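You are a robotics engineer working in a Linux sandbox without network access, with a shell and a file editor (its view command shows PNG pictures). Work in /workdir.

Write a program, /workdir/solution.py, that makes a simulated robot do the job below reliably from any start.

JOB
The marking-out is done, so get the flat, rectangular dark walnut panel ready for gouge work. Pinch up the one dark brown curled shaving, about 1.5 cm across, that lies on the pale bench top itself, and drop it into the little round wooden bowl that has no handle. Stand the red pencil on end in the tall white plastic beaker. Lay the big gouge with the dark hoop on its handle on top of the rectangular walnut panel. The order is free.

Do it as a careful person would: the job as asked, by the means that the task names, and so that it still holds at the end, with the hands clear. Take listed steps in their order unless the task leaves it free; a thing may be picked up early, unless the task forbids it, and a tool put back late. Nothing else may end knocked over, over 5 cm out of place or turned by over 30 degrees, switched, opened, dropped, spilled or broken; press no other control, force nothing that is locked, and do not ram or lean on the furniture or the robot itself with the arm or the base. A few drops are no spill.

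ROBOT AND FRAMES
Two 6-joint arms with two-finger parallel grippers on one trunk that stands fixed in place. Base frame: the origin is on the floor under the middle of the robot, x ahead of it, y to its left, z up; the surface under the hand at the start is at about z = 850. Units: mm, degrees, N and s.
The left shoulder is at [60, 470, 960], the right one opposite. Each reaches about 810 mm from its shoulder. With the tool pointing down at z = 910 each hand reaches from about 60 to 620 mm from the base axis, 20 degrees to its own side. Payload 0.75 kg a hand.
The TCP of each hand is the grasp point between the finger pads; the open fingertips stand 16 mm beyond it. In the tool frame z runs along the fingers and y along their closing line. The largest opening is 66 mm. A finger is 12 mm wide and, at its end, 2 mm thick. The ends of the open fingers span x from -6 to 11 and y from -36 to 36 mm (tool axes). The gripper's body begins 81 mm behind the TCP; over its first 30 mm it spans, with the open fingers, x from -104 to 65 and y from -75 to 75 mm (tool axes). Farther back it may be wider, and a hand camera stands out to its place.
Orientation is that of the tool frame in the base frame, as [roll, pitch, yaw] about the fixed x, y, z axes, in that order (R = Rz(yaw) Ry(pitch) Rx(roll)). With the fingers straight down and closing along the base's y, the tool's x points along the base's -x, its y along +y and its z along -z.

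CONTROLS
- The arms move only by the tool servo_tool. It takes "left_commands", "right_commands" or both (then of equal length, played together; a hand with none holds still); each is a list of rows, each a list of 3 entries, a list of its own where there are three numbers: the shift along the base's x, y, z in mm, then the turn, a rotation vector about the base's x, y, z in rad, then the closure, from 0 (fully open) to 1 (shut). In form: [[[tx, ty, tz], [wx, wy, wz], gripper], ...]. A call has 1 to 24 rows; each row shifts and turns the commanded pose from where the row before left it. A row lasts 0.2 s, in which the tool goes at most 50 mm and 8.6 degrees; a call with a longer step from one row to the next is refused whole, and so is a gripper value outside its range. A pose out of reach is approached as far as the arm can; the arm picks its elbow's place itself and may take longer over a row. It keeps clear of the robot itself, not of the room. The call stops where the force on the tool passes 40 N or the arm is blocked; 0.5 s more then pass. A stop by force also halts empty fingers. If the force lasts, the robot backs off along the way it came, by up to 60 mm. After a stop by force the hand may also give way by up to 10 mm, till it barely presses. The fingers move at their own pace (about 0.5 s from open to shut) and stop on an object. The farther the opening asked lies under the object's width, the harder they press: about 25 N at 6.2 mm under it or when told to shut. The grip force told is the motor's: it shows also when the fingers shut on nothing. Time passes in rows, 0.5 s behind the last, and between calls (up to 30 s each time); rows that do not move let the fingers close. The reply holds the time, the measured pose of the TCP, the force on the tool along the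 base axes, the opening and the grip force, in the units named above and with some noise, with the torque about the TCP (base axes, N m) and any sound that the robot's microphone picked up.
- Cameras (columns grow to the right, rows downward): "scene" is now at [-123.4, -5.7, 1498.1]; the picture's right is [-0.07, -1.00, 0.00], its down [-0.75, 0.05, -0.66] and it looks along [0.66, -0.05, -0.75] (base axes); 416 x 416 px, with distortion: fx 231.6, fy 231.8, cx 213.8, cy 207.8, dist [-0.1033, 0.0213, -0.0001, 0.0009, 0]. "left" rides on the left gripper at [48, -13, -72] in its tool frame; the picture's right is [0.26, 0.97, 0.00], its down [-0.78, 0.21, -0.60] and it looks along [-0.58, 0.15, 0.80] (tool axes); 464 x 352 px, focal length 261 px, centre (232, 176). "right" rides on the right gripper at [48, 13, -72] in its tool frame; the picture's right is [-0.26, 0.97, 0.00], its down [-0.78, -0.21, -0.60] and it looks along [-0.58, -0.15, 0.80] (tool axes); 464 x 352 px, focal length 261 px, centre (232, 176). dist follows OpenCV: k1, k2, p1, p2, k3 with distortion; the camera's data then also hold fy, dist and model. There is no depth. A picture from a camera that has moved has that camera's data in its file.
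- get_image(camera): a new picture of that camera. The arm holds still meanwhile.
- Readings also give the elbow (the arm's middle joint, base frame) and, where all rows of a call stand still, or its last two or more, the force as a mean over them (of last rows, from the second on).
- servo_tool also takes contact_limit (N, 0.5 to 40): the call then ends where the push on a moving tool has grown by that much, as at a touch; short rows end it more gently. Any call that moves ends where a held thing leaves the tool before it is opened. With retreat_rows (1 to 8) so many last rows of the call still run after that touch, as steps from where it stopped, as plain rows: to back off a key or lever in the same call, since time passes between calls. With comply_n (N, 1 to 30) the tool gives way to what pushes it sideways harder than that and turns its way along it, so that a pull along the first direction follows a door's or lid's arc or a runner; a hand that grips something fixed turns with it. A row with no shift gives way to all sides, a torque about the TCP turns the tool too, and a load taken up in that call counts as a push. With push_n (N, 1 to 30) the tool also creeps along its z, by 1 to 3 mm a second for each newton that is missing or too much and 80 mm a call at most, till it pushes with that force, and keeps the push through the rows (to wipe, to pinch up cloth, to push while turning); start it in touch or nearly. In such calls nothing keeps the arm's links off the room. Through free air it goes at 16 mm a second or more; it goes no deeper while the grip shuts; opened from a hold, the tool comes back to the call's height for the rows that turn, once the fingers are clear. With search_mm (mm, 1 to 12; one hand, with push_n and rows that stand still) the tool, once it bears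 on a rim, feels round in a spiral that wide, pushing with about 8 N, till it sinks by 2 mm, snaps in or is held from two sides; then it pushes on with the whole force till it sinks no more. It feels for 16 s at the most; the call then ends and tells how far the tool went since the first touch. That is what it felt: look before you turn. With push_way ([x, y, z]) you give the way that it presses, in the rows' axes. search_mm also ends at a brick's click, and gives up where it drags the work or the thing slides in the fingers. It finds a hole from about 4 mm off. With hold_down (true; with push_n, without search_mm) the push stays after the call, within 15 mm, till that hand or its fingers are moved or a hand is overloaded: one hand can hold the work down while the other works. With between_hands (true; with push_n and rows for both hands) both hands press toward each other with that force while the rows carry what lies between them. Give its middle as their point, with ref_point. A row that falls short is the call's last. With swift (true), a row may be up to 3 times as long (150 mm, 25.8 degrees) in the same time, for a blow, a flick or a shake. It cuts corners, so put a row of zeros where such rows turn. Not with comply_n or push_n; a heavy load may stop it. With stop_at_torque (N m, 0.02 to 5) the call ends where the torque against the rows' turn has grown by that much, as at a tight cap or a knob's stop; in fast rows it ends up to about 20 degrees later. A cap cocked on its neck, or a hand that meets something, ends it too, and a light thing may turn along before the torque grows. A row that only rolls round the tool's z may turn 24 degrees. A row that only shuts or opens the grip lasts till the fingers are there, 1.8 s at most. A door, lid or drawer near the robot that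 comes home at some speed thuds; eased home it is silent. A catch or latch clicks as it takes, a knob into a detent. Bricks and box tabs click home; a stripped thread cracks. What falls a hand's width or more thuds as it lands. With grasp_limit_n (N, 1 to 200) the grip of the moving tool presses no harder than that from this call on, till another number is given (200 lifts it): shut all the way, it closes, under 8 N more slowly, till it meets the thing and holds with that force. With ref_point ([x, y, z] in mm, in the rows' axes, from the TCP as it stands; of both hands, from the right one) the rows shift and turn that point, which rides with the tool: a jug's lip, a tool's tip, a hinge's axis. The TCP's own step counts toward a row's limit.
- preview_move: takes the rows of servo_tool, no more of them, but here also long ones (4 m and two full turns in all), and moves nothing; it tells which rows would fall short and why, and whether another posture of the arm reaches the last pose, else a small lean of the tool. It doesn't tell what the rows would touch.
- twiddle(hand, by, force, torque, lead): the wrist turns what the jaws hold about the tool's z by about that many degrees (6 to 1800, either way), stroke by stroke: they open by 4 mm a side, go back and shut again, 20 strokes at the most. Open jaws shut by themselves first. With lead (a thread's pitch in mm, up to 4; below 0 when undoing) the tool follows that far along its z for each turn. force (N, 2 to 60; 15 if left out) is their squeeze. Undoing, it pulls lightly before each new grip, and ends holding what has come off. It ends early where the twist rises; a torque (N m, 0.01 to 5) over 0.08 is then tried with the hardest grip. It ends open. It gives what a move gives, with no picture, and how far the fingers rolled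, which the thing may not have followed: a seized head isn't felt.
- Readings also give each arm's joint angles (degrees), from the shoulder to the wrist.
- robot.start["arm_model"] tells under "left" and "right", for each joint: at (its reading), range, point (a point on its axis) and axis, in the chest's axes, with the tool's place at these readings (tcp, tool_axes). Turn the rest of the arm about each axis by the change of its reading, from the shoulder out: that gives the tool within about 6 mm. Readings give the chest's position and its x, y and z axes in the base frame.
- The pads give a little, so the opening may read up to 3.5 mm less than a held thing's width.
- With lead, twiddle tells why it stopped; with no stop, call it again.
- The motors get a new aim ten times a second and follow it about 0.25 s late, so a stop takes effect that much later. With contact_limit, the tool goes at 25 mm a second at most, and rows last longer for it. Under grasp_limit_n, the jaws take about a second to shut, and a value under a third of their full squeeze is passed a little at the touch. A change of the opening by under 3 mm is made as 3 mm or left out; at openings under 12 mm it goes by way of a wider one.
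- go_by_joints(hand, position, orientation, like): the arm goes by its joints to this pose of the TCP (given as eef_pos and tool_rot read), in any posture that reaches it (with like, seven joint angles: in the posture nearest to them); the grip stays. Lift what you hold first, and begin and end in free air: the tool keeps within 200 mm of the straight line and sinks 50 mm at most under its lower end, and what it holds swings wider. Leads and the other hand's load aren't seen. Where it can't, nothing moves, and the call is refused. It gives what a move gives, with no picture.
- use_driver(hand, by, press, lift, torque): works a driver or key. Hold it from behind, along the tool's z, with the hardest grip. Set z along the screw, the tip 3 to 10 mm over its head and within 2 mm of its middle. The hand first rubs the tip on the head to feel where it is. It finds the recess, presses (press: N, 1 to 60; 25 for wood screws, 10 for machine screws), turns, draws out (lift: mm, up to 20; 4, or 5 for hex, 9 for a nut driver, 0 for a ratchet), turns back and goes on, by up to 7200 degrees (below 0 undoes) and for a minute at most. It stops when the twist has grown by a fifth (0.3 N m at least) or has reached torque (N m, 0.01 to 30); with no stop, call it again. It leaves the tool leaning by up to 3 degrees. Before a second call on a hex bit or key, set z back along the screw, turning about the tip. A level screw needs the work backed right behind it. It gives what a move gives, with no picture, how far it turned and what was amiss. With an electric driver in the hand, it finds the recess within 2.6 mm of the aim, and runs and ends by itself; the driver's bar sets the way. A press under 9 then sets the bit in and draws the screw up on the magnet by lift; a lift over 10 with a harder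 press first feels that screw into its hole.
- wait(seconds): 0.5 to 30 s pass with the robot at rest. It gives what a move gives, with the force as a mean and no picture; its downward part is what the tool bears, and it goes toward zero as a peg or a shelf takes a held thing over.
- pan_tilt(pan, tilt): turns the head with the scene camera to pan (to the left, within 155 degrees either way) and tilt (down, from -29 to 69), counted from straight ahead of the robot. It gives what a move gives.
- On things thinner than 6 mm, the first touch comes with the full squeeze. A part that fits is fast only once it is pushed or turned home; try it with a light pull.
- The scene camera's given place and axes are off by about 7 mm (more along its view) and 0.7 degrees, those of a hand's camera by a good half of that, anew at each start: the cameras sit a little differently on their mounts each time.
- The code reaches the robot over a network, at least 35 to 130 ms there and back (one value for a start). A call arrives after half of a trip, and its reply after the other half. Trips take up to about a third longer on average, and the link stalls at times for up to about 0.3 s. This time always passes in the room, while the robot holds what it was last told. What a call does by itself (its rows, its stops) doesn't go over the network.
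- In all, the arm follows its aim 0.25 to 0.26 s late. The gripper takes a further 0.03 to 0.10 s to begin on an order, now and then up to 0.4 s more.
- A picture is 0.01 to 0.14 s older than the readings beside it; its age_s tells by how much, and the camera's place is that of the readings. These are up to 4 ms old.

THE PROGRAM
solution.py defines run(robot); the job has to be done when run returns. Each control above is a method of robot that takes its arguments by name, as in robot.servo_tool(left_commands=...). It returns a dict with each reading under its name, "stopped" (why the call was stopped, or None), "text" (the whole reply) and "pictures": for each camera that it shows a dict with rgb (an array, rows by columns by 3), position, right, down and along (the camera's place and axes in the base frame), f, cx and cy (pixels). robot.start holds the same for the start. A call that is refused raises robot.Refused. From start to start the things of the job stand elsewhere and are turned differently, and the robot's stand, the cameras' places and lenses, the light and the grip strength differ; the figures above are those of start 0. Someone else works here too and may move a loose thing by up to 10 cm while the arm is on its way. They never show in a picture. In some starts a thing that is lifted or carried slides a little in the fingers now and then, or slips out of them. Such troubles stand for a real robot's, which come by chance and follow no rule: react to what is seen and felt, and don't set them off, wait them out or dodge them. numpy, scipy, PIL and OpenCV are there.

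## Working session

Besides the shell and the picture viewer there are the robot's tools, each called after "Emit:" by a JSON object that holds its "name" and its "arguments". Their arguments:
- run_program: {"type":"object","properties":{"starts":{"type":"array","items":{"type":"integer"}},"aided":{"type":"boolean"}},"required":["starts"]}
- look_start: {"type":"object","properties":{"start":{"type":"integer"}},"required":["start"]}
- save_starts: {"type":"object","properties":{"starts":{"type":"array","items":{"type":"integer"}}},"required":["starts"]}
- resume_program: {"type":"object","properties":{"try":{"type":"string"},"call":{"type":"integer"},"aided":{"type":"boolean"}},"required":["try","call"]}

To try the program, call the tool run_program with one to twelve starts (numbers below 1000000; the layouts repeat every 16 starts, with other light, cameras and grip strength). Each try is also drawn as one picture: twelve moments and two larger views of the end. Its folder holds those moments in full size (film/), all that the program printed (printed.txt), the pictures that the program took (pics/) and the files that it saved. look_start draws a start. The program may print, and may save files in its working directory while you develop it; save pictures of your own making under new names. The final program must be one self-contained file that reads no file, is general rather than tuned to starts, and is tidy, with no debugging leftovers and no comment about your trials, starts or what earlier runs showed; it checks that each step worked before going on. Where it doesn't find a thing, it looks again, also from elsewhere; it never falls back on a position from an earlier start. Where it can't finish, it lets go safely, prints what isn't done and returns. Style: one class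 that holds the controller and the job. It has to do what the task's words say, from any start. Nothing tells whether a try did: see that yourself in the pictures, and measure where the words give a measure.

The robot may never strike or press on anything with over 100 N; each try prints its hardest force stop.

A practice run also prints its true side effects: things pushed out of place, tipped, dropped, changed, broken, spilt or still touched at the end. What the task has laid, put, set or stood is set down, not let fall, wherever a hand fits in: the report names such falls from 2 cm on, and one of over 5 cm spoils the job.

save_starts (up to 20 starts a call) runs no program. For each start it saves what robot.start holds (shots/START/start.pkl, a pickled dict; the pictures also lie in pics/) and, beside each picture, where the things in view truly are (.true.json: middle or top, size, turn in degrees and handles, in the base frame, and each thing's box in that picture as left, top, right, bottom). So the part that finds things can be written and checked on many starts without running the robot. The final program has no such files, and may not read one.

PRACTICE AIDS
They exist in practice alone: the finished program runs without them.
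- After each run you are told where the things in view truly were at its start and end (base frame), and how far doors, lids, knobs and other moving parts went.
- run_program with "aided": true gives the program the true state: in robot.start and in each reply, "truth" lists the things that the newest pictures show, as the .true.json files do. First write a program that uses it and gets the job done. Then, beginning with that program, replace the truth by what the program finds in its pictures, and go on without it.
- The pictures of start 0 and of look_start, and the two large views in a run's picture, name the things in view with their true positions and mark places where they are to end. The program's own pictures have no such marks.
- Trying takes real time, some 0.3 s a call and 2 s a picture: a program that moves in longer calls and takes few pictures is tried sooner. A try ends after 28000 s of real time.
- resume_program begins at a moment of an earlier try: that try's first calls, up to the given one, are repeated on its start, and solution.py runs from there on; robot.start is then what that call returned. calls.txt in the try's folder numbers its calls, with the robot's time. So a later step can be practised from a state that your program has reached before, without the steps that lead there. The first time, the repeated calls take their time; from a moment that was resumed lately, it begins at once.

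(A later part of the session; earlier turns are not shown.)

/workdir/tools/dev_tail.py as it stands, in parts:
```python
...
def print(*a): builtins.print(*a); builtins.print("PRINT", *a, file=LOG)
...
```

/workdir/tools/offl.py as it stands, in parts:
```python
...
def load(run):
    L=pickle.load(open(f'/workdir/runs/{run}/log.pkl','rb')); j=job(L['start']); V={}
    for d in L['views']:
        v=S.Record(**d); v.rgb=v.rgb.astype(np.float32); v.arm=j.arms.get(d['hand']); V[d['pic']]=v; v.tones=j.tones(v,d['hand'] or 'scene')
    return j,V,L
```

```bash
cd /workdir; sed -n 898,1260p solution.py
```

```text
    # ------------------------------------------------------------------ moving

    def send(self, arm, rows, **options):
        """Plays rows of shifts and turns. A stop ends the present attempt."""
        for first in range(0, len(rows), 24):
            commands = [[list(shift), list(spin), arm.closure] for shift, spin in rows[first:first + 24]]
            self.reading = self.robot.servo_tool(**{arm.name + "_commands": commands}, **options)
            stopped = self.reading["stopped"]
            for each in self.arms.values():
                each.opening = self.reading[each.name + "_width"]
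                if stopped and (each is arm or each.name + " hand" in stopped):
                    each.command = self.read_pose(each.name)
            if stopped:
                raise RuntimeError(stopped)

    def grip(self, arm, opening, force=FULL_FORCE):
        arm.closure = 1 - opening / WIDEST
        self.send(arm, [((0, 0, 0), (0, 0, 0))] * 3, grasp_limit_n=force)

    def command(self, arm, postures, may_reverse=True):
        """Commands each posture in turn, leading every joint by its lag in the way that it moves;
        gives by how much each joint then falls short."""
        rows, last = [], self.joints(arm)
        for posture in postures:
            moving = (abs(posture - last) > 0.4 * JOINT_PLAY) & may_reverse
            arm.rising, last = np.where(moving, posture > last, arm.rising), np.where(moving, posture, last)
            aim = posture + np.where(arm.rising, arm.lags[1], arm.lags[0])
            position, axes = self.forward(arm, aim - arm.errors[:6])[:2]
            shift, spin = position - arm.command[0], Rotation.from_matrix(axes @ arm.command[1].T).as_rotvec()
            count = int(max(np.linalg.norm(shift) / 49, np.linalg.norm(spin) / (8.4 * DEG))) + 1
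            rows += [((shift / count).tolist(), (spin / count).tolist())] * count
            arm.command = position, axes
        self.send(arm, rows)
        return postures[-1] - self.joints(arm)

    def glide(self, arm, path, pace):
        """Follows a path of postures through free air with a soft start and end, and learns the lags."""
        if np.isnan(path).any():
            raise RuntimeError("the way leads out of the %s arm's reach" % arm.name)
        position, axes = self.forward(arm, path)[:2]
        spin = Rotation.from_matrix(axes[1:] @ np.swapaxes(axes[:-1], 1, 2)).magnitude()
        spin = np.maximum(spin, 0.7 * abs(np.diff(path, axis=0)).max(axis=1))
        steps = np.maximum(np.linalg.norm(np.diff(position, axis=0), axis=1), 5 * spin / DEG) / pace
        along = np.append(0, np.cumsum(steps + 1e-6))
        calls = int(along[-1] / 14) + 1
        share = np.linspace(0, 1, int(1.5 * along[-1] / calls) + 3)[1:]
        for call in range(calls):
            due = (call + share ** 2 * (3 - 2 * share)) / calls * along[-1]
            rose = arm.rising
            short = self.command(arm, np.column_stack([np.interp(due, along, q) for q in path.T]))
            arm.lags += np.clip(short, -DEG, DEG) * [~(arm.rising & ~rose), ~(rose & ~arm.rising)]
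            arm.lags.sort(axis=0)

    def straight_path(self, arm, position, axes):
        here, turned = self.pose(arm)
        share = np.linspace(0, 1, 40)[:, None]
        spins = Rotation.from_rotvec(share * Rotation.from_matrix(axes @ turned.T).as_rotvec())
        return self.inverse(arm, here + share * (position - here), spins.as_matrix() @ turned)

    def shift(self, arm, position, axes, pace=CAREFUL):
        """Moves the tool in a straight line; gives by how much the fingertips miss their place."""
        self.glide(arm, self.straight_path(arm, position, axes), pace)
        here, turned = self.pose(arm)
        return np.linalg.norm(position - here + (axes - turned) @ TIP)

    def travel(self, arm, goal, pace=FAST):
        """Takes an arm to a posture, with the other arm out of its way."""
        self.park(self.other(arm))
        self.follow_route(arm, goal, pace)

    def other(self, arm):
        return self.arms["right" if arm.name == "left" else "left"]

    def follow_route(self, arm, goal, pace=FAST):
        for posture in self.route(arm, goal):
            self.glide(arm, np.linspace(self.joints(arm), posture, 30), pace)

    @staticmethod
    def parking_place(arm):
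        return PARK * [1, np.sign(arm.shoulder[1]), 1]

    def park(self, arm):
        if np.linalg.norm(self.pose(arm)[0] - self.parking_place(arm)) > 40:
            self.follow_route(arm, self.inverse(arm, self.parking_place(arm), FINGERS_DOWN))

    def home(self, arm):
        """Sends an arm by its joints to its parking place, from which its commands are then counted."""
        self.reading = self.robot.go_by_joints(
            hand=arm.name, position=self.parking_place(arm).tolist(), orientation=[180, 0, 180],
            like=self.reading[arm.name + "_joint angles"])
        arm.command = self.parking_place(arm), FINGERS_DOWN

    def touch_down(self, arm, position, axes, above=6.0, beyond=7.0):
        """Lowers the tool in small steps from above a pose until it meets something, then eases off."""
        for _ in range(3):
            self.shift(arm, position + (above + 12) * UP, axes, SLOW)
            from_above = self.pose(arm)[0][2] > position[2] + above + 3      # else friction feels like a touch
            if self.shift(arm, position + above * UP, axes, CREEP) < 3.5 and from_above:
                break
        levels = [self.pose(arm)[0][2] - position[2]]
        for level in np.arange(above, -beyond, -STEP) - STEP:
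            self.command(arm, [self.inverse(arm, position + level * UP, axes)], may_reverse=False)
            levels.append(self.pose(arm)[0][2] - position[2])
            stalled = len(levels) > 2 and levels[-3] - levels[-1] < STEP and levels[-2] - levels[-1] < STEP / 3
            if not stalled or levels[-1] - level <= TOUCH_LAG * (1 + 3 * ramp(levels[-1], 1.5, 5.5)):
                continue
            if arm.load or self.reading[arm.name + "_wrist_force"][2] > TOUCH_FORCE:
                eased = self.inverse(arm, position + (levels[-1] + EASE) * UP, axes)
                self.command(arm, [eased], may_reverse=False)
                return
            self.shift(arm, position + (level + levels[-1]) / 2 * UP, axes, CREEP)    # only friction holds it up

    # ------------------------------------------------------------------ keeping track of things

    @staticmethod
    def apart(name, one, other):
        """How far a thing has shifted and turned between two sightings, as a length."""
        spin = wrap(one.yaw - other.yaw, 2 * np.pi if name == "gouge" else np.pi)
        return np.linalg.norm((one.place - other.place)[:2]) + abs(spin) * max(SOLIDS[name][0] / 2, 25)

    def forget(self, name):
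        self.from_head.pop(name, None)
        return self.things.pop(name, None)

    def survey(self, names=None):
        """Looks from the head where things are, or whether the known ones have moved; names those it sees."""
        view, seen = self.scene_view(), []
        for name in names or [name for name in LOOKS if name in self.things]:
            old, last = self.things.get(name), self.from_head.get(name)
            offset = self.offsets.get(name, self.scene_shift)
            found = (self.locate(view, name, old.place - offset, 150, old.place[2], least_seen=0.45) if old
                     else self.locate(view, name))
            if not found:
                continue
            seen.append(name)
            moved = self.apart(name, found, last) if last else np.inf
            if moved < 5 and old.by_hand and found.seen > 0.8:
                self.offsets[name] = (old.place - found.place) * [1, 1, 0]
                self.align_head(np.median(list(self.offsets.values()), axis=0))
            elif moved > 5 + 60 * (1 - found.seen):
                self.from_head[name] = found
                still = old and self.locate(view, name, old.place - offset, 3, old.place[2], least_seen=0.3)
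                if not still or still.fit < found.fit - 0.05:
                    self.things[name] = Record(place=found.place + offset, yaw=found.yaw, by_hand=None)
        return seen

    def align_head(self, shift):
        """Corrects the places that only the head has given by what the hands have found."""
        for name, thing in self.things.items():
            if not thing.by_hand and name not in self.offsets:
                thing.place = thing.place + shift - self.scene_shift
        self.scene_shift = shift

    def floor_under(self, name, thing):
        """The height of a long thing's underside where it is taken; it may lie partly on the panel."""
        half = SOLIDS[name][0] + 10
        balance, grip = (GOUGE_BALANCE, GOUGE_GRIP) if name == "gouge" else (0, 0)
        along = np.linspace(-half, half, 45)
        borne = along[self.level_gap("panel", thing.place + np.outer(along, heading(thing.yaw))) < 0]
        if len(borne) < 3:
            return BENCH
        edge = np.clip(balance, borne[0], borne[-1])
        low_end = half * np.sign(balance - edge)
        return BENCH + SOLIDS["panel"][3] * ((low_end - grip) / (low_end - edge) if low_end else 1)

    def sight(self, arm, name, reach=130, least_seen=0.6):
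        """Takes a picture from the hand and notes where it shows a thing; gives the view if it does."""
        view, old = self.hand_view(arm), self.things.get(name)
        if name == "shaving":                # a faint mark counts only where the shaving is expected
            found = next((mark for mark in self.locate_shavings(view)
                          if self.apart(name, mark, old) < (reach if mark.fit > LIKENESS else 14)), None)
        else:
            near = old.place if old else self.aim_point(view)
            found = self.locate(view, name, near, reach, near[2], least_seen)
        if found and name in ("gouge", "pencil") and "panel" in self.things:
            floor = self.floor_under(name, found)
            if abs(floor - found.place[2]) > 3:
                found = self.locate(view, name, found.place, 25, floor, least_seen)
        if found:
            self.things[name] = Record(place=found.place, yaw=found.yaw, by_hand=arm.name)
            if not self.offsets and name in self.from_head and self.apart(name, found, self.from_head[name]) < 45:
                self.align_head((found.place - self.from_head[name].place) * [1, 1, 0])
        return found and view

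    def look_at(self, arm, target, distance=LOOK_DISTANCE, slant=None):
        """Points the hand's camera at a place, if the arm can."""
        posture = self.plan_look(arm, target, distance, slant)
        if posture is not None:
            self.travel(arm, posture)
        return posture is not None

    def calibrate(self, arm):
        """Learns an arm's errors from views of a free part of the bench from several sides."""
        if arm.tips is not None:
            return
        target = np.array([400, 0.8 * arm.shoulder[1], BENCH])
        spots = target + np.column_stack(choices([0, -40, 40], np.arange(-350, 351, 50), [0]))
        merit = np.minimum(self.gaps(spots), 110) - 0.15 * np.linalg.norm(spots - target, axis=1)
        target = spots[merit.argmax()]
        views = []
        for slant in ((0, 15), (70, 15), (0, -20), (-70, 15)):
            if self.look_at(arm, target, slant=slant):
                views.append(self.hand_view(arm))
        if len(views) < 3:
            raise RuntimeError("the %s arm finds no room to calibrate itself" % arm.name)
        self.find_fingertips(arm, views)
        for view in views:
            self.correct_view(view)
            self.learn_from(view, search=30)

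    def nearest_arm(self, place):
        return min(self.arms.values(), key=lambda arm: np.linalg.norm(place - arm.shoulder))

    @staticmethod
    def look_distance(name):
        return CLOSE_LOOK if name == "shaving" else LOOK_DISTANCE

    def proves_shaving(self, arm, place, likeness):
        """Whether close looks from two sides show the shaving at one spot, as no shadow or edge would."""
        earlier = []
        for slant in (None, (90, 30), (-90, 30)):
            if self.look_at(arm, place, CLOSE_LOOK, slant):
                marks = [mark for mark in self.locate_shavings(self.hand_view(arm)) if mark.fit > likeness]
                for mark, other in product(marks, earlier):
                    if np.linalg.norm(mark.place - other.place) < 4.5:
                        self.things["shaving"] = Record(place=mark.place, yaw=mark.yaw, by_hand=arm.name)
                        return True
                earlier += marks
        return False

    def examine_marks(self, arm, likeness, examined):
        """Goes through the new marks in the hand's view; tells whether one of them is the shaving."""
        for mark in self.locate_shavings(self.hand_view(arm)):
            if all(np.linalg.norm(mark.place - place) > 10 for place in examined):
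                examined.append(mark.place)
                if self.proves_shaving(arm, mark.place, likeness):
                    return True
        return False

    def search(self, name):
        """Looks for a thing afresh: from the head, then all over the bench with the hands' cameras."""
        old = self.forget(name)
        if name in LOOKS:
            for arm in self.arms.values():
                self.park(arm)
            if self.survey([name]) and (not old or self.apart(name, self.things[name], old) > 30):
                return
            self.things.pop(name, None)
        landmark = old or self.things.get("bowl")
        first = landmark.place if landmark else np.append(WORK_CENTRE, BENCH)
        spots = np.column_stack(choices([330, 500], np.arange(-420, 421, 140), [BENCH]))
        spots = sorted(spots, key=lambda spot: np.linalg.norm(spot - first))
        near = self.look_distance(name)
        for distance, yaw, likeness in ((LOOK_DISTANCE, 0, LIKENESS), (near, 60, LIKENESS), (near, -60, 0.35)):
            examined = []
            for spot in [first] * bool(old) + spots:
                arm = self.nearest_arm(spot)
                self.calibrate(arm)
                if self.look_at(arm, spot + SOLIDS[name][3] * UP, distance, (yaw, 15)):
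                    if self.sight(arm, name) if name in LOOKS else self.examine_marks(arm, likeness, examined):
                        return
        raise LookupError("the %s is not to be found" % name)

    def find(self, name):
        """Where a thing is, as far as is known."""
        if name not in self.things:
            self.search(name)
        return self.things[name]

    def measure(self, arm, name, distance=None, first_slant=None):
        """Finds a thing exactly with this hand's camera; gives a view that looks right at it."""
        self.calibrate(arm)
        distance = distance or self.look_distance(name)
        for slant in (first_slant, (0, 15), (60, 15), (-60, 15)):
            for _ in range(3):
                aimed = self.find(name).place
                view = self.look_at(arm, aimed + SOLIDS[name][3] * UP, distance, slant) and self.sight(arm, name)
                if not view:
                    break
                if np.linalg.norm(self.things[name].place - aimed) < 35:
                    return view
            self.search(name)
        raise RuntimeError("the %s hand cannot see the %s" % (arm.name, name))

    # ------------------------------------------------------------------ handling things

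    def hemmed_in(self, name, grasp_cost):
        return grasp_cost > CRAMPED[name] and bool(self.neighbours(name))

    def best_arm(self, name, plan):
        """The arm that can best take a thing, or else rake it free; and the least cost of a grasp."""
        thing = self.find(name)
        costs = {key: plan(arm, thing).cost for key, arm in self.arms.items()}
        hemmed_in = self.hemmed_in(name, min(costs.values()))

        def rank(arm):
            return (hemmed_in and self.plan_raking(arm, name).cost, costs[arm.name],
                    np.linalg.norm(thing.place - arm.shoulder))

        return min(self.arms.values(), key=rank), min(costs.values())

    def holds(self, arm):
        low, high = WIDTHS[arm.load.name]
        return low < arm.opening < high and self.reading[arm.name + "_finger_force"] > 1.5

    def check_hold(self, arm):
        if not self.holds(arm):
            raise RuntimeError("the %s is not in the fingers" % arm.load.name)

    def neighbours(self, name):
        """The other things that lie close to a thing, the closest first."""
        gaps = {other: self.gap_between(name, other) for other in LOOKS if other != name and other in self.things}
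        return sorted((other for other in gaps if gaps[other] < 28), key=gaps.get)

    def rake(self, arm, name, stroke):
        """Draws a thing along the bench with the shut fingertips."""
        self.grip(arm, 0)
        self.touch_down(arm, stroke.position, stroke.axes)
        self.shift(arm, self.pose(arm)[0] + RAKE * stroke.way - UP / 2, stroke.axes, CREEP)
        self.things[name].place = self.things[name].place + RAKE * stroke.way
        self.from_head.pop(name, None)
        self.let_go(arm, 0, LIFT * UP - 8 * stroke.way)

    def hover(self, arm, name, pose):
        """Stops short of a pose and tells whether the thing and all others lie as they were expected.
        If so, the pose is set by the thing's exact place."""
        planned, posture = dict(self.things), self.inverse(arm, pose.position - HOVER * pose.axes[:, 2], pose.axes)
        self.travel(arm, posture)
        self.survey([other for other in LOOKS if other != name and other in self.things])
        seen = self.sight(arm, name, 20, least_seen=0.25)
        if not seen or self.apart(name, self.things[name], planned[name]) > 14:
            self.measure(arm, name)
            if self.apart(name, self.things[name], planned[name]) > 6:
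                return False
            self.travel(arm, posture)
        spin = turn(2, wrap(self.things[name].yaw - planned[name].yaw, np.pi))
        pose.position = self.things[name].place + spin @ (pose.position - planned[name].place)
        pose.axes = spin @ pose.axes
        return all(self.things[other] is planned[other] for other in planned if other != name)

    def approach(self, arm, name, plan):
        """Hovers over a thing, raked into the open if need be; gives the grasp."""
        for tried in range(7):
            for other in self.neighbours(name):
                if self.things[other].by_hand != arm.name:
                    self.measure(arm, other)
            grasp = plan(arm, self.things[name])
            stroke = tried < 3 and self.hemmed_in(name, grasp.cost) and self.plan_raking(arm, name)
            if stroke and np.isfinite(stroke.cost):
                if self.hover(arm, name, stroke):
                    self.rake(arm, name, stroke)
                    self.measure(arm, name)
            elif np.isinf(grasp.cost):
                raise RuntimeError("the %s hand cannot take the %s" % (arm.name, name))
            elif self.hover(arm, name, grasp):
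                return grasp
        raise RuntimeError("the %s is never where it was seen" % name)

    def pick(self, arm, name, plan):
        """Takes a thing and lifts it."""
        grasp = self.approach(arm, name, plan)
        thing, position, axes = self.things[name], grasp.position, grasp.axes
```

```bash
cd /workdir; sed -n 1260,1499p solution.py; cat tools/build.sh
```

```text
        thing, position, axes = self.things[name], grasp.position, grasp.axes
        self.grip(arm, OPENINGS[name])
        to_panel_top = BENCH + SOLIDS["panel"][3] - thing.place[2] if thing.place[2] > BENCH else 0
        self.touch_down(arm, position, axes, above=6 + max(to_panel_top, 0), beyond=25)
        thing.place[2] += min(self.pose(arm)[0][2] - position[2] + 4, 0)     # it lies lower than was thought
        self.grip(arm, *PINCHES[name])
        arm.load = self.as_load(name, thing, *self.pose(arm))
        self.handled.add(name)
        self.placed.discard(name)
        self.check_hold(arm)
        self.shift(arm, position + LIFT * UP, axes, SLOW)
        self.check_hold(arm)

    def carry(self, arm, position, axes):
        """Takes the load to a pose: straight, and so no higher than need be, where the way is clear."""
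        self.park(self.other(arm))
        path = self.straight_path(arm, position, axes)
        within_reach = np.isfinite(self.strain(arm, path)).all()
        if within_reach and self.clearance(arm, path, arm.opening, arm.load).min() > 12:
            self.glide(arm, path, CAREFUL)
        else:
            self.follow_route(arm, path[-1], CAREFUL)
        self.check_hold(arm)

    def let_go(self, arm, opening, way):
        """Opens the fingers a little, draws back along way, and opens them fully."""
        self.grip(arm, opening)
        arm.load = None
        position, axes = self.pose(arm)
        self.shift(arm, position + way, axes, SLOW)
        self.grip(arm, WIDEST)

    def lay_down(self, arm, plan):
        """Lowers the load from above its planned place until it rests there."""
        name = arm.load.name
        self.touch_down(arm, plan.position, plan.axes, above=10, beyond=12)
        self.check_hold(arm)
        self.things[name] = Record(place=plan.place, yaw=plan.yaw, by_hand=arm.name)
        self.from_head.pop(name, None)
        self.let_go(arm, OPENINGS[name], -HOVER * plan.axes[:, 2])

    def put_back(self, arm):
        """Lays the load where it was taken."""
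        thing = self.things[arm.load.name]
        axes = turn(2, thing.yaw) @ arm.load.axes
        position = thing.place - axes @ arm.load.foot
        self.carry(arm, position + LIFT * UP, axes)
        self.lay_down(arm, Record(position=position, axes=axes, place=thing.place, yaw=thing.yaw))

    def rise_clear(self, arm):
        """Lifts the hand straight up, as far as it takes to be clear of everything."""
        position, axes = self.pose(arm)
        line = position + np.arange(0, 221, 10)[:, None] * UP
        joints = self.inverse(arm, line, np.broadcast_to(axes, (len(line), 3, 3)))
        gap = np.nan_to_num(self.clearance(arm, joints, arm.opening, arm.load), nan=-np.inf)
        best = np.minimum(gap, 25).argmax()
        if best:
            self.shift(arm, line[best], axes, SLOW)

    def note_fall(self, arm):
        """Expects a lost load on the bench, under where it was held."""
        position, axes = self.pose(arm)
        thing = self.things[arm.load.name]
        thing.place = np.append((position + axes @ arm.load.balls[:, :3].mean(axis=0))[:2], BENCH)
        self.from_head.pop(arm.load.name, None)
        arm.load = None

    def recover(self):
        """After a failed attempt: backs off, sets down whatever is held and takes the hands away."""
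        for arm in self.arms.values():
            if arm.load and not self.holds(arm):
                self.note_fall(arm)
                self.grip(arm, min(max(RELEASE, arm.opening + 10), WIDEST))
            self.rise_clear(arm)
            if arm.load:
                self.put_back(arm)
            self.grip(arm, WIDEST)
            self.park(arm)
        for arm in self.arms.values():
            self.home(arm)
        self.survey()

    # ------------------------------------------------------------------ the job

    def shaving_is_in_bowl(self):
        """It is if it shows there, or if it was let go there and has not come to lie beside the bowl."""
        arm = self.nearest_arm(self.find("bowl").place)
        for slant in (None, (60, -10), (-60, -10)):
            view = self.measure(arm, "bowl", CLOSE_LOOK, slant)
            if "shaving" not in self.handled:
                return False
            if self.shows_shaving_in_bowl(view):
                return True
            for stray in self.locate_shavings(view):
                if stray.fit > LIKENESS:
                    self.things["shaving"] = Record(place=stray.place, yaw=stray.yaw, by_hand=arm.name)
                    return False
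        return "shaving" in self.placed

    def put_shaving_in_bowl(self):
        arm, _ = self.best_arm("shaving", self.plan_shaving_grasp)
        self.measure(arm, "shaving")
        self.survey()
        self.pick(arm, "shaving", self.plan_shaving_grasp)
        for _ in range(4):
            planned, drop = self.things["bowl"], self.plan_drop(arm)
            if np.isinf(drop.cost):
                break
            self.carry(arm, drop.position + 80 * UP, drop.axes)
            if self.sight(arm, "bowl") and self.apart("bowl", self.things["bowl"], planned) < 15:
                position = drop.position + self.things["bowl"].place - planned.place
                self.shift(arm, position + 20 * UP, drop.axes)
                self.shift(arm, position, drop.axes, CREEP)
                self.check_hold(arm)
                self.let_go(arm, RELEASE, LIFT * UP)
                self.forget("shaving")
                self.placed.add("shaving")
                return
            self.measure(arm, "bowl")
        raise RuntimeError("the bowl cannot be reached")

    def pencil_is_in_beaker(self):
        arm = self.nearest_arm(self.find("beaker").place)
        return self.shows_pencil_in_beaker(self.measure(arm, "beaker"))

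    def move_pencil(self):
        """Turns and shifts the pencil on the bench, to where its end can be taken."""
        arm, _ = self.best_arm("pencil", self.plan_middle_grasp)
        self.park(arm)
        view = self.scene_view()
        self.measure(arm, "pencil")
        self.pick(arm, "pencil", self.plan_middle_grasp)
        plan = self.plan_better_place(arm, arm.load, view)
        if np.isinf(plan.cost):
            raise RuntimeError("there is no better place for the pencil")
        self.carry(arm, plan.position + LIFT * UP, plan.axes)
        self.lay_down(arm, plan)

    def stand_pencil_in_beaker(self):
        self.measure(self.best_arm("pencil", self.plan_pencil_grasp)[0], "pencil")
        self.survey()
        if self.best_arm("pencil", self.plan_pencil_grasp)[1] > 5.2:
            self.move_pencil()
            self.measure(self.best_arm("pencil", self.plan_pencil_grasp)[0], "pencil")
        arm, _ = self.best_arm("pencil", self.plan_pencil_grasp)
        self.pick(arm, "pencil", self.plan_pencil_grasp)
        for _ in range(5):
            planned, plan = self.things["beaker"], self.plan_insertion(arm, arm.load)
            if np.isinf(plan.cost):
                break
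            self.carry(arm, plan.position + OVER_RIM * UP, plan.axes)
            balls = self.locate_held_pencil(self.scene_view(), arm)
            if np.linalg.norm(balls - arm.load.balls[:, :3], axis=1).max() > 9:
                arm.load.balls[:, :3] = balls
            elif not self.survey(["beaker"]) or not self.things["beaker"].by_hand:
                self.measure(arm, "beaker")
            elif self.things["beaker"] is planned:
                self.shift(arm, plan.position + 60 * UP, plan.axes)
                self.touch_down(arm, plan.position, plan.axes, above=10, beyond=7)
                self.check_hold(arm)
                self.let_go(arm, RELEASE, LIFT * UP - 15 * plan.axes[:, 2])
                self.forget("pencil")
                return
        raise RuntimeError("the pencil cannot be brought over the beaker")

    def gouge_is_on_panel(self):
        """One that has fallen there counts only if it cannot be taken up and laid down properly."""
        self.find("panel")
        arm, _ = self.best_arm("gouge", self.plan_gouge_grasp)
        self.measure(arm, "panel")
        self.measure(arm, "gouge")
        gouge = self.things["gouge"]
        inside = self.level_gap("panel", gouge.place + np.outer([-65, 0, 55], heading(gouge.yaw))).max() < -8
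        return inside and ("gouge" in self.placed or np.isinf(self.best_arm("gouge", self.plan_gouge_grasp)[1]))

    def lay_gouge_on_panel(self):
        arm, _ = self.best_arm("gouge", self.plan_gouge_grasp)
        self.calibrate(arm)
        self.survey()
        self.pick(arm, "gouge", self.plan_gouge_grasp)
        for _ in range(4):
            planned, plan = self.things["panel"], self.plan_laying(arm, arm.load)
            if np.isinf(plan.cost):
                break
            self.carry(arm, plan.position + 35 * UP, plan.axes)
            self.survey(["panel"])
            if self.apart("panel", self.things["panel"], planned) < 15:
                self.lay_down(arm, plan)
                self.placed.add("gouge")
                return
        raise RuntimeError("the gouge cannot be brought over the panel")

    def attempt(self, is_done, do):
        """Does a step until it is seen to be done; tells whether it is."""
        for tried in range(ATTEMPTS + 1):
            try:
                if is_done():
                    return True
                if tried < ATTEMPTS:
                    do()
            except self.failures as trouble:
                print("A step failed:", trouble)
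                self.troubles += 1
                self.make_safe()
                if isinstance(trouble, LookupError):
                    break
        return False

    def make_safe(self):
        """Recovers; if that fails again and again, opens the fingers where they are."""
        for _ in range(3):
            try:
                return self.recover()
            except self.failures as trouble:
                print("Backing off failed:", trouble)
        for arm in self.arms.values():
            arm.load, arm.closure = None, 0.0
            self.reading = self.robot.servo_tool(**{arm.name + "_commands": [[[0, 0, 0], [0, 0, 0], 0]] * 3})

    def set_up(self):
        """Takes the arms out of the head's view and has a first look at the bench."""
        for arm in self.arms.values():
            self.home(arm)
        self.reading = self.robot.pan_tilt(pan=0, tilt=48)
        self.survey(LOOKS)

    def run(self):
        self.set_up()
        steps = {"the shaving is not in the bowl": (self.shaving_is_in_bowl, self.put_shaving_in_bowl),
                 "the pencil is not in the beaker": (self.pencil_is_in_beaker, self.stand_pencil_in_beaker),
                 "the gouge is not on the panel": (self.gouge_is_on_panel, self.lay_gouge_on_panel)}
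        undone = [words for words, step in steps.items() if not self.attempt(*step)]
        if self.troubles:                    # a mishap may have undone an earlier step
            undone = [words for words, step in steps.items() if not self.attempt(*step)]
        self.make_safe()
        print("Not done: " + "; ".join(undone) if undone else "All done.")


def run(robot):
    BenchJob(robot).run()
#!/bin/bash
cd /workdir
if [ "$1" = final ]; then cat src/*.py | grep -v 'self\.dbg' > solution.py; else cat src/[0-8]*.py tools/dev_tail.py > solution.py; fi
python -m py_compile solution.py && wc -l solution.py
```

```bash
cd /workdir; ls -d */ | head -30; d=$(ls -d runs/054* tries/054* 2>/dev/null); echo $d; find . -maxdepth 3 -type d -name "*1035*" | head
```

```text
__pycache__/
pics/
runs/
shots/
src/
src_v24/
src_v30/
src_v37/
src_v43/
src_v46/
src_v49/
src_v50/
src_v51/
src_v52/
start0/
tools/
viz/
runs/054_start1024 runs/054_start1025 runs/054_start1026 runs/054_start1027 runs/054_start1029 runs/054_start1031 runs/054_start1033 runs/054_start1035 runs/054_start1036 runs/054_start1037 runs/054_start1038 runs/054_start1039
./runs/054_start1035
```

```bash
cd /workdir/runs/054_start1035; ls | head; ls pics | grep png | sed -n 1,200p | tr '\n' ' ' | cut -c1-1500; echo; sed -n 85,130p calls.txt | cut -c1-200
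```

```text
calls.txt
film
film.png
pics
printed.txt
solution.py
000_left.png 000_right.png 000_scene.png 004_scene.png 007_left.png 009_left.png 012_left.png 014_left.png 017_left.png 021_left.png 023_left.png 026_left.png 028_left.png 029_scene.png 033_scene.png 034_left.png 059_scene.png 063_left.png 066_left.png 067_scene.png 073_scene.png 074_left.png 095_left.png 103_left.png 107_right.png 109_right.png 111_right.png 114_right.png 116_right.png 118_scene.png 120_right.png 122_right.png 124_right.png 127_right.png 129_scene.png 131_right.png 133_right.png 135_right.png 140_left.png 145_right.png 147_right.png 149_right.png 154_left.png 159_right.png 162_left.png 165_left.png 167_left.png 169_left.png 171_left.png 173_left.png 178_right.png 180_right.png 182_right.png 188_left.png 194_right.png 196_right.png 198_right.png 203_left.png 207_right.png 211_left.png 213_left.png 215_left.png 217_left.png 219_left.png 222_left.png 225_right.png 227_right.png 229_right.png 234_left.png 238_right.png 241_right.png 243_right.png 247_left.png 252_right.png 256_left.png 258_left.png 260_left.png 262_left.png 265_left.png 267_left.png 273_scene.png 276_left.png 278_left.png 279_scene.png 285_scene.png 286_left.png 303_scene.png 319_left.png 321_left.png 323_left.png 327_scene.png 329_left.png 331_left.png 333_left.png 335_left.png 337_left.png 339_left.png 341_left.png 343_left.png 348_right.png 350_right.png 352_right.png 355_scene.png 357_right.png 359_right.png 361_right.png 365_left.png 369_right.png 371_right.png 374_right.png 378_left.png 38

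85 176.2 s servo_tool
86 176.3 s get_image
87 180.7 s servo_tool
88 180.8 s get_image
89 185.3 s servo_tool
90 185.4 s get_image
91 190.0 s servo_tool
92 190.1 s get_image
93 194.1 s servo_tool
94 194.2 s get_image
95 199.0 s servo_tool
96 199.2 s get_image
97 202.7 s servo_tool
98 202.8 s get_image
99 204.9 s servo_tool
100 205.0 s get_image
101 207.9 s servo_tool
102 208.0 s get_image
103 210.2 s servo_tool
104 210.3 s get_image
105 214.8 s servo_tool
106 214.9 s get_image
107 218.7 s servo_tool
108 218.8 s get_image
109 221.3 s servo_tool
110 221.4 s get_image
111 224.6 s servo_tool
112 224.7 s get_image
113 228.9 s servo_tool
114 232.0 s servo_tool
115 235.0 s servo_tool
116 235.1 s get_image
117 239.3 s servo_tool
118 242.4 s servo_tool
119 246.6 s servo_tool
120 246.7 s get_image
121 249.8 s servo_tool
122 249.9 s get_image
123 253.6 s servo_tool
124 253.8 s get_image
125 256.9 s servo_tool
126 260.1 s servo_tool
127 263.4 s servo_tool
128 263.5 s get_image
129 267.9 s servo_tool
130 271.1 s servo_tool
```

```bash
cd /workdir; for d in runs/054_*; do echo $d $(wc -l < $d/calls.txt) $(grep -c get_image $d/calls.txt) $(tail -1 $d/calls.txt | cut -c1-60); done; cat src/70_world.py | sed -n 70,110p
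```

```text
runs/054_start1024 282 60 282 546.5 s get_image
runs/054_start1025 211 47 211 397.1 s get_image
runs/054_start1026 280 62 280 541.9 s get_image
runs/054_start1027 168 43 168 307.6 s get_image
runs/054_start1029 277 67 277 584.1 s get_image
runs/054_start1031 178 42 178 359.0 s get_image
runs/054_start1033 202 43 202 353.7 s get_image
runs/054_start1035 456 149 456 1000.7 s get_image
runs/054_start1036 202 42 202 384.2 s get_image
runs/054_start1037 171 41 171 332.7 s get_image
runs/054_start1038 228 52 228 459.1 s get_image
runs/054_start1039 206 43 206 398.6 s get_image
        if found:
            self.things[name] = Record(place=found.place, yaw=found.yaw, by_hand=arm.name)
            if not self.offsets and name in self.from_head and self.apart(name, found, self.from_head[name]) < 45:
                self.align_head((found.place - self.from_head[name].place) * [1, 1, 0])
        return found and view

    def look_at(self, arm, target, distance=LOOK_DISTANCE, slant=None):
        """Points the hand's camera at a place, if the arm can."""
        posture = self.plan_look(arm, target, distance, slant)
        if posture is not None:
            self.travel(arm, posture)
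        return posture is not None

    def calibrate(self, arm):
        """Learns an arm's errors from views of a free part of the bench from several sides."""
        if arm.tips is not None:
            return
        target = np.array([400, 0.8 * arm.shoulder[1], BENCH])
        spots = target + np.column_stack(choices([0, -40, 40], np.arange(-350, 351, 50), [0]))
        merit = np.minimum(self.gaps(spots), 110) - 0.15 * np.linalg.norm(spots - target, axis=1)
        target = spots[merit.argmax()]
        views = []
        for slant in ((0, 15), (70, 15), (0, -20), (-70, 15)):
            if self.look_at(arm, target, slant=slant):
                views.append(self.hand_view(arm))
        if len(views) < 3:
            raise RuntimeError("the %s arm finds no room to calibrate itself" % arm.name)
        self.find_fingertips(arm, views)
        for view in views:
            self.correct_view(view)
            self.learn_from(view, search=30)
        self.dbg("  cal %s target %s ties %d errors %s" % (arm.name, target, len(arm.ties), np.r_[arm.errors[:6] / DEG, arm.errors[6:9]]))

    def nearest_arm(self, place):
        return min(self.arms.values(), key=lambda arm: np.linalg.norm(place - arm.shoulder))

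    @staticmethod
    def look_distance(name):
        return CLOSE_LOOK if name == "shaving" else LOOK_DISTANCE

    def proves_shaving(self, arm, place, likeness):
```

```bash
cd /workdir/runs/054_start1035; head -86 calls.txt | awk '{printf "%s:%s:%s  ", $1,$2,substr($4,1,3)} END{print ""}'; for n in 103_left 107_right 109_right 111_right 114_right 116_right 118_scene; do echo $n $(python3 -c "import json;d=json.load(open('pics/$n.json'));print({k:d[k] for k in d if k in ('position','time_s','age_s','time')})"); done
```

```text
1:1.9:go_  2:2.9:go_  3:4.1:pan  4:4.3:get  5:11.1:ser  6:11.3:get  7:15.6:ser  8:15.8:get  9:20.3:ser  10:20.4:get  11:24.9:ser  12:25.1:get  13:29.4:ser  14:29.5:get  15:33.8:ser  16:37.4:ser  17:37.5:get  18:41.4:ser  19:41.5:get  20:45.3:ser  21:45.4:get  22:49.0:ser  23:49.2:get  24:50.1:get  25:55.4:ser  26:58.8:ser  27:59.0:get  28:60.8:get  29:63.2:ser  30:65.1:ser  31:68.1:ser  32:69.0:ser  33:69.8:ser  34:70.6:ser  35:71.5:ser  36:72.3:ser  37:73.2:ser  38:74.0:ser  39:76.5:ser  40:79.5:ser  41:82.8:ser  42:84.2:ser  43:85.8:ser  44:90.3:ser  45:91.5:ser  46:92.5:go_  47:93.3:go_  48:93.5:get  49:99.6:ser  50:103.8:ser  51:104.0:get  52:107.2:ser  53:107.3:get  54:108.4:get  55:114.2:ser  56:118.2:ser  57:122.3:ser  58:122.4:get  59:124.3:get  60:126.7:ser  61:128.6:ser  62:131.0:ser  63:132.7:ser  64:134.7:ser  65:135.6:ser  66:136.4:ser  67:137.2:ser  68:138.1:ser  69:138.9:ser  70:139.8:ser  71:140.6:ser  72:143.3:ser  73:146.4:ser  74:150.4:ser  75:154.5:ser  76:154.7:get  77:156.6:ser  78:160.3:ser  79:161.8:ser  80:164.8:ser  81:166.2:ser  82:167.3:ser  83:167.4:get  84:173.3:ser  85:176.2:ser  86:176.3:get  
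103_left {'position': [510.0, 341.2, 1020.3], 'age_s': 0.052}
107_right {'position': [346.8, -364.9, 1109.9], 'age_s': 0.047}
109_right {'position': [374.5, -427.5, 1111.3], 'age_s': 0.052}
111_right {'position': [249.8, -395.6, 1025.4], 'age_s': 0.036}
114_right {'position': [395.7, -328.1, 1069.5], 'age_s': 0.054}
116_right {'position': [373.6, -195.1, 1243.4], 'age_s': 0.031}
118_scene {'position': [-122.8, 0.1, 1498.6], 'age_s': 0.028}
```

```bash
cd /workdir; cat tools/offl.py | head -60; echo ------; cat tools/t_route.py | head -50; ls shots | tr '\n' ' '; nproc
```

```text
import sys, glob, pickle, time, types, numpy as np, cv2
np.set_printoptions(precision=1,suppress=True,linewidth=200)
src=''.join(open(f).read() for f in sorted(glob.glob('/workdir/src/[0-8]*.py')))
S=types.ModuleType('S'); exec(compile(src,'core','exec'),S.__dict__)
S.BenchJob.dbg=lambda s,t:None
def job(start): return S.BenchJob(types.SimpleNamespace(start=start,Refused=OSError))
def load(run):
    L=pickle.load(open(f'/workdir/runs/{run}/log.pkl','rb')); j=job(L['start']); V={}
    for d in L['views']:
        v=S.Record(**d); v.rgb=v.rgb.astype(np.float32); v.arm=j.arms.get(d['hand']); V[d['pic']]=v; v.tones=j.tones(v,d['hand'] or 'scene')
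    return j,V,L
------
import sys; sys.path.insert(0,'tools')
from offl import *
for d in sorted(glob.glob('runs/039_*')):
    j,V,L=load(d[5:]); o=[]
    vs=[v for v in V.values() if v.arms['right']['load'] and v.arms['right']['load']['name']=='pencil' and v.arms['right']['pose'][0][2]>1100]
    if not vs: continue
    v=vs[0]; a=j.arms['right']; j.things={k:S.Record(**t) for k,t in v.things.items()}; a.errors=v.arms['right']['errors']; a.load=S.Record(**v.arms['right']['load']); a.opening=6
    p=j.things['pencil']; axes=S.turn(2,p.yaw)@a.load.axes; pos=p.place-axes@a.load.foot+55*S.UP; q0=j.inverse(a,pos,axes); j.joints=lambda arm:q0
    plan=j.plan_insertion(a,a.load); goal=j.inverse(a,plan.position+183*S.UP,plan.axes)
    path=j.straight_path(a,plan.position+183*S.UP,plan.axes)
    if np.isfinite(j.strain(a,path)).all() and j.clearance(a,path,6,a.load).min()>12: k='S'
    else: w=[q0]+list(j.route(a,goal)); path=np.vstack([np.linspace(x,y,30) for x,y in zip(w,w[1:])]); k='R%d'%(len(w)-1)
    P,A=j.forward(a,path)[:2]; c=P+A@a.load.balls[5,:3]; s=np.append(0,np.cumsum(np.linalg.norm(np.diff(c,axis=0),axis=1)))
    print(d[14:],k,'len %.0f'%s[-1],' '.join('(%.0f,%.0f,%.0f)'%(*c[i,:2],c[i,2]-850) for i in np.searchsorted(s,np.linspace(0,s[-1]-1e-6,7))))
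0 1 10 11 12 13 14 15 16 17 18 19 2 20 21 22 23 24 25 26 27 28 29 3 30 300 301 302 303 304 305 306 307 308 309 31 310 311 312 313 314 315 316 317 318 319 32 33 34 35 36 37 38 39 4 40 41 42 43 44 45 46 47 48 49 5 50 51 52 53 54 55 56 57 58 59 6 60 61 62 63 64 65 66 67 68 69 7 70 71 72 73 74 75 8 9 2
```

```bash
cd /workdir; sed -n 136,262p solution.py
```

```text
    """The controller and the job."""

    def __init__(self, robot):
        self.robot = robot
        self.failures = (RuntimeError, LookupError, ValueError, robot.Refused)
        self.reading = robot.start
        self.arms = {name: self.make_arm(name) for name in ("left", "right")}
        self.hues = {"scene": [], "left": [], "right": []}    # the bench's, in each picture so far
        self.things = {}                     # where each thing is believed to be
        self.from_head = {}                  # where the head's camera last showed it
        self.offsets = {}                    # from there to where the hands find it
        self.scene_shift = np.zeros(3)       # the usual such offset
        self.handled = set()                 # the things that have been taken up
        self.placed = set()                  # and those that have then been let go where they belong
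        self.troubles = 0
        self.random = np.random.default_rng(0)

    # ------------------------------------------------------------------ kinematics

    def make_arm(self, name):
        """An arm's geometry, with the state of its controller and of its calibration."""
        start = self.robot.start
        model = start["arm_model"][name]
        points = np.array(model["point"])
        sense = np.sign(model["axis"][0][2])
        upper = turn(2, -sense * model["at"][0] * DEG) @ (points[3] - points[1])
        position, axes = self.read_pose(name)
        picture = start["pictures"][name]
        return Record(
            name=name, sense=sense, shoulder=points[1] + start["chest position"],
            upper=np.linalg.norm(upper), fore=np.linalg.norm(points[5] - points[3]),
            hand=np.linalg.norm(model["tcp"] - points[5]),
            kink=np.arctan2(upper[0], upper[2]) - model["at"][1] * DEG,
            limits=np.array(model["range"])[JOINTS].T * DEG,
            lens=axes.T @ (picture["position"] - position),
            lens_axes=axes.T @ np.column_stack([picture[k] for k in ("right", "down", "along")]),
            command=(position, axes), rising=np.ones(6, bool), lags=np.array([-JOINT_PLAY, JOINT_PLAY]),
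            closure=0.0, opening=WIDEST, load=None,
            errors=np.zeros(12), tips=None, views=[], ties=[])

    @staticmethod
    def forward(arm, joints):
        """TCP, tool axes, elbow and wrist for joint angles (any leading shape)."""
        q = np.moveaxis(joints, -1, 0)
        base = turn(2, arm.sense * q[0])
        elbow = arm.shoulder + (base @ turn(1, q[1] + arm.kink))[..., 2] * arm.upper
        fore = base @ turn(1, q[1] + q[2])
        wrist = elbow + fore[..., 2] * arm.fore
        axes = fore @ turn(2, arm.sense * q[3]) @ turn(1, q[4]) @ turn(2, arm.sense * q[5])
        return wrist + axes[..., 2] * arm.hand, axes, elbow, wrist

    @staticmethod
    def inverse(arm, position, axes, reached=False):
        """Joint angles with the elbow up and the wrist bent forward; NaN for a pose out of reach."""
        span = position - axes[..., 2] * arm.hand - arm.shoulder
        length = np.linalg.norm(span, axis=-1)
        yaw = np.arctan2(span[..., 1], span[..., 0])
        slope = np.arccos(span[..., 2] / length)
        if reached:
            length = min(length, arm.upper + arm.fore - 0.01)
        excess = arm.upper ** 2 - arm.fore ** 2
        with np.errstate(invalid="ignore"):
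            upper = slope - np.arccos((length ** 2 + excess) / (2 * arm.upper * length))
            fore = slope + np.arccos((length ** 2 - excess) / (2 * arm.fore * length))
        wrist = np.swapaxes(turn(2, yaw) @ turn(1, fore), -1, -2) @ axes
        return np.stack([arm.sense * yaw, upper - arm.kink, fore - upper + arm.kink,
                         arm.sense * np.arctan2(wrist[..., 1, 2], wrist[..., 0, 2]),
                         np.arccos(np.clip(wrist[..., 2, 2], -1, 1)),
                         arm.sense * np.arctan2(wrist[..., 2, 1], -wrist[..., 2, 0])], axis=-1)

    def read_pose(self, name):
        angles = self.reading[name + "_tool_rot"]
        return (np.array(self.reading[name + "_eef_pos"], float),
                Rotation.from_euler("xyz", angles, degrees=True).as_matrix())

    def joints(self, arm):
        """The true joint angles: the readings, corrected by the calibration."""
        return self.inverse(arm, *self.read_pose(arm.name), reached=True) + arm.errors[:6]

    def pose(self, arm):
        return self.forward(arm, self.joints(arm))[:2]

    # ------------------------------------------------------------------ cameras

    def make_view(self, picture, arm=None):
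        """A picture with its camera; a hand's picture also has the joints as they were read."""
        view = Record(
            rgb=picture["rgb"].astype(np.float32), arm=arm, position=np.array(picture["position"]),
            axes=np.column_stack([picture[k] for k in ("right", "down", "along")]),
            focal=np.array([picture["f"], picture.get("fy", picture["f"])]),
            centre=np.array([picture["cx"], picture["cy"]]) - 0.5,
            dist=np.array(picture.get("dist", np.zeros(5)), float),
            free=np.ones(picture["rgb"].shape[:2], np.uint8))
        if arm:
            axes = view.axes @ arm.lens_axes.T
            view.joints = self.inverse(arm, view.position - axes @ arm.lens, axes, reached=True)
            view.opening = self.reading[arm.name + "_width"]
            self.correct_view(view)
        view.tones = self.tones(view, arm.name if arm else "scene")
        return view

    def hand_view(self, arm):
        view = self.make_view(self.robot.get_image(camera=arm.name)["pictures"][arm.name], arm)
        if arm.tips is not None and view.opening > WIDEST - 3:
            self.learn_from(view)
        return view

    def scene_view(self):
        """A picture from the head, with the arms and a carried gouge masked out."""
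        view = self.make_view(self.robot.get_image(camera="scene")["pictures"]["scene"])
        for arm in self.arms.values():
            bulky = arm.load if arm.load and arm.load.name == "gouge" else None
            centres, radii = self.balls(arm, self.joints(arm), arm.opening, bulky)
            local = (centres - self.scene_shift - view.position) @ view.axes
            for pixel, size in zip(self.to_pixels(view, local), (radii + 14) * view.focal[0] / local[:, 2]):
                cv2.circle(view.free, pixel.round().astype(int), max(int(size), 1), 0, -1)
        return view

    @staticmethod
    def mount(arm, errors):
        """The hand camera's place and axes in the tool frame."""
        return arm.lens + errors[6:9], Rotation.from_rotvec(errors[9:]).as_matrix() @ arm.lens_axes

    def camera_pose(self, arm, joints, errors):
        position, axes = self.forward(arm, joints + errors[:6])[:2]
        lens, lens_axes = self.mount(arm, errors)
        return position + axes @ lens, axes @ lens_axes
```

```bash
cd /workdir; ls shots/3 shots/3/pics; python3 - <<'E'
import json,glob
f=sorted(glob.glob('/workdir/shots/3/pics/*scene*.true.json'))[0]
d=json.load(open(f)); print(type(d)); print(json.dumps(d)[:1500])
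E
sed -n 1,25p tools/t_plan.py
```

```text
shots/3:
pics
start.pkl

shots/3/pics:
000_left.json
000_left.png
000_left.true.json
000_right.json
000_right.png
000_right.true.json
000_scene.json
000_scene.png
000_scene.true.json
<class 'dict'>
{"time_s": 0.0, "things": [{"name": "small wooden bowl", "centre": [507.0, 252.0, 864.0], "size": [64.0, 62.0, 29.0], "yaw": -49.0, "tilt": 0, "foot_top_z": [850.0, 879.0], "box": [140, 197, 154, 210]}, {"name": "pencil", "centre": [400.0, -76.0, 854.0], "size": [172.0, 8.0, 8.0], "yaw": -154.0, "tilt": 0, "foot_top_z": [850.0, 858.0], "box": [209, 206, 230, 233]}, {"name": "white plastic beaker", "centre": [404.0, -238.0, 933.0], "size": [92.0, 90.0, 165.0], "yaw": 95.0, "tilt": 0, "foot_top_z": [850.0, 1015.0], "box": [248, 181, 273, 221]}, {"name": "hooped carving gouge", "centre": [570.0, -2.0, 863.0], "size": [230.0, 31.0, 31.0], "yaw": 88.0, "tilt": 1, "foot_top_z": [845.0, 882.0], "box": [178, 188, 223, 196]}, {"name": "walnut panel", "centre": [321.0, 138.0, 861.0], "size": [200.0, 130.0, 22.0], "yaw": -114.0, "tilt": 0, "foot_top_z": [850.0, 872.0], "box": [138, 217, 198, 259]}]}
import sys; sys.path.insert(0,'tools')
from offl import *
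import json
np.set_printoptions(precision=0)
N={'panel':'walnut panel','gouge':'hooped carving gouge','pencil':'pencil','bowl':'small wooden bowl','beaker':'white plastic beaker'}
for s in range(16):
    d=pickle.load(open(f'shots/{s}/start.pkl','rb')); j=job(d); T={t['name']:t for t in json.load(open(f'shots/{s}/pics/000_scene.true.json'))['things']}
    for n in N: j.things[n]=S.Record(place=np.array(T[N[n]]['centre'][:2]+[850.]),yaw=np.radians(T[N[n]]['yaw']))
    o='%2d'%s; t0=time.time()
    g,h=min([(j.plan_gouge_grasp(arm,j.things['gouge']),h) for h,arm in j.arms.items()],key=lambda a:a[0].cost); o+=' | G%s %.1f'%(h[0],g.cost)
    o+=' | drop %.1f'%j.plan_drop(j.arms['left']).cost
    p=j.things['pencil']; arm=j.arms['right']
    g=j.plan_pencil_grasp(arm,p); o+=' | P %.1f'%(g.cost)
    if np.isfinite(g.cost):
        i=j.plan_insertion(arm,j.as_load('pencil',p,g.position,g.axes)); q=j.inverse(arm,i.position,i.axes)
        o+=' a%.0f gp %.0f ins %s gap %.0f'%(np.degrees(np.arccos(-g.axes[2,2])),j.clearance(arm,j.inverse(arm,g.position,g.axes),26,None,('bench','pencil')),np.degrees(q)[3:],j.clearance(arm,q,18,None,("inside beaker","pencil")))
    if g.cost>6:
        g,arm=min([(j.plan_middle_grasp(arm,p),arm) for h,arm in j.arms.items()],key=lambda a:a[0].cost)
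        b=j.plan_better_place(arm,j.as_load('pencil',p,g.position,g.axes),j.make_view(d['pictures']['scene']))
        o+=' | M%s %.1f -> %.1f %s %.0f -> %s %.0f P %.1f'%(arm.name[0],g.cost,b.cost,p.place[:2],np.degrees(p.yaw),b.place[:2],np.degrees(b.yaw),j.plan_pencil_grasp(j.arms['right'],b).cost)
    print(o,'%.1fs'%(time.time()-t0))
```

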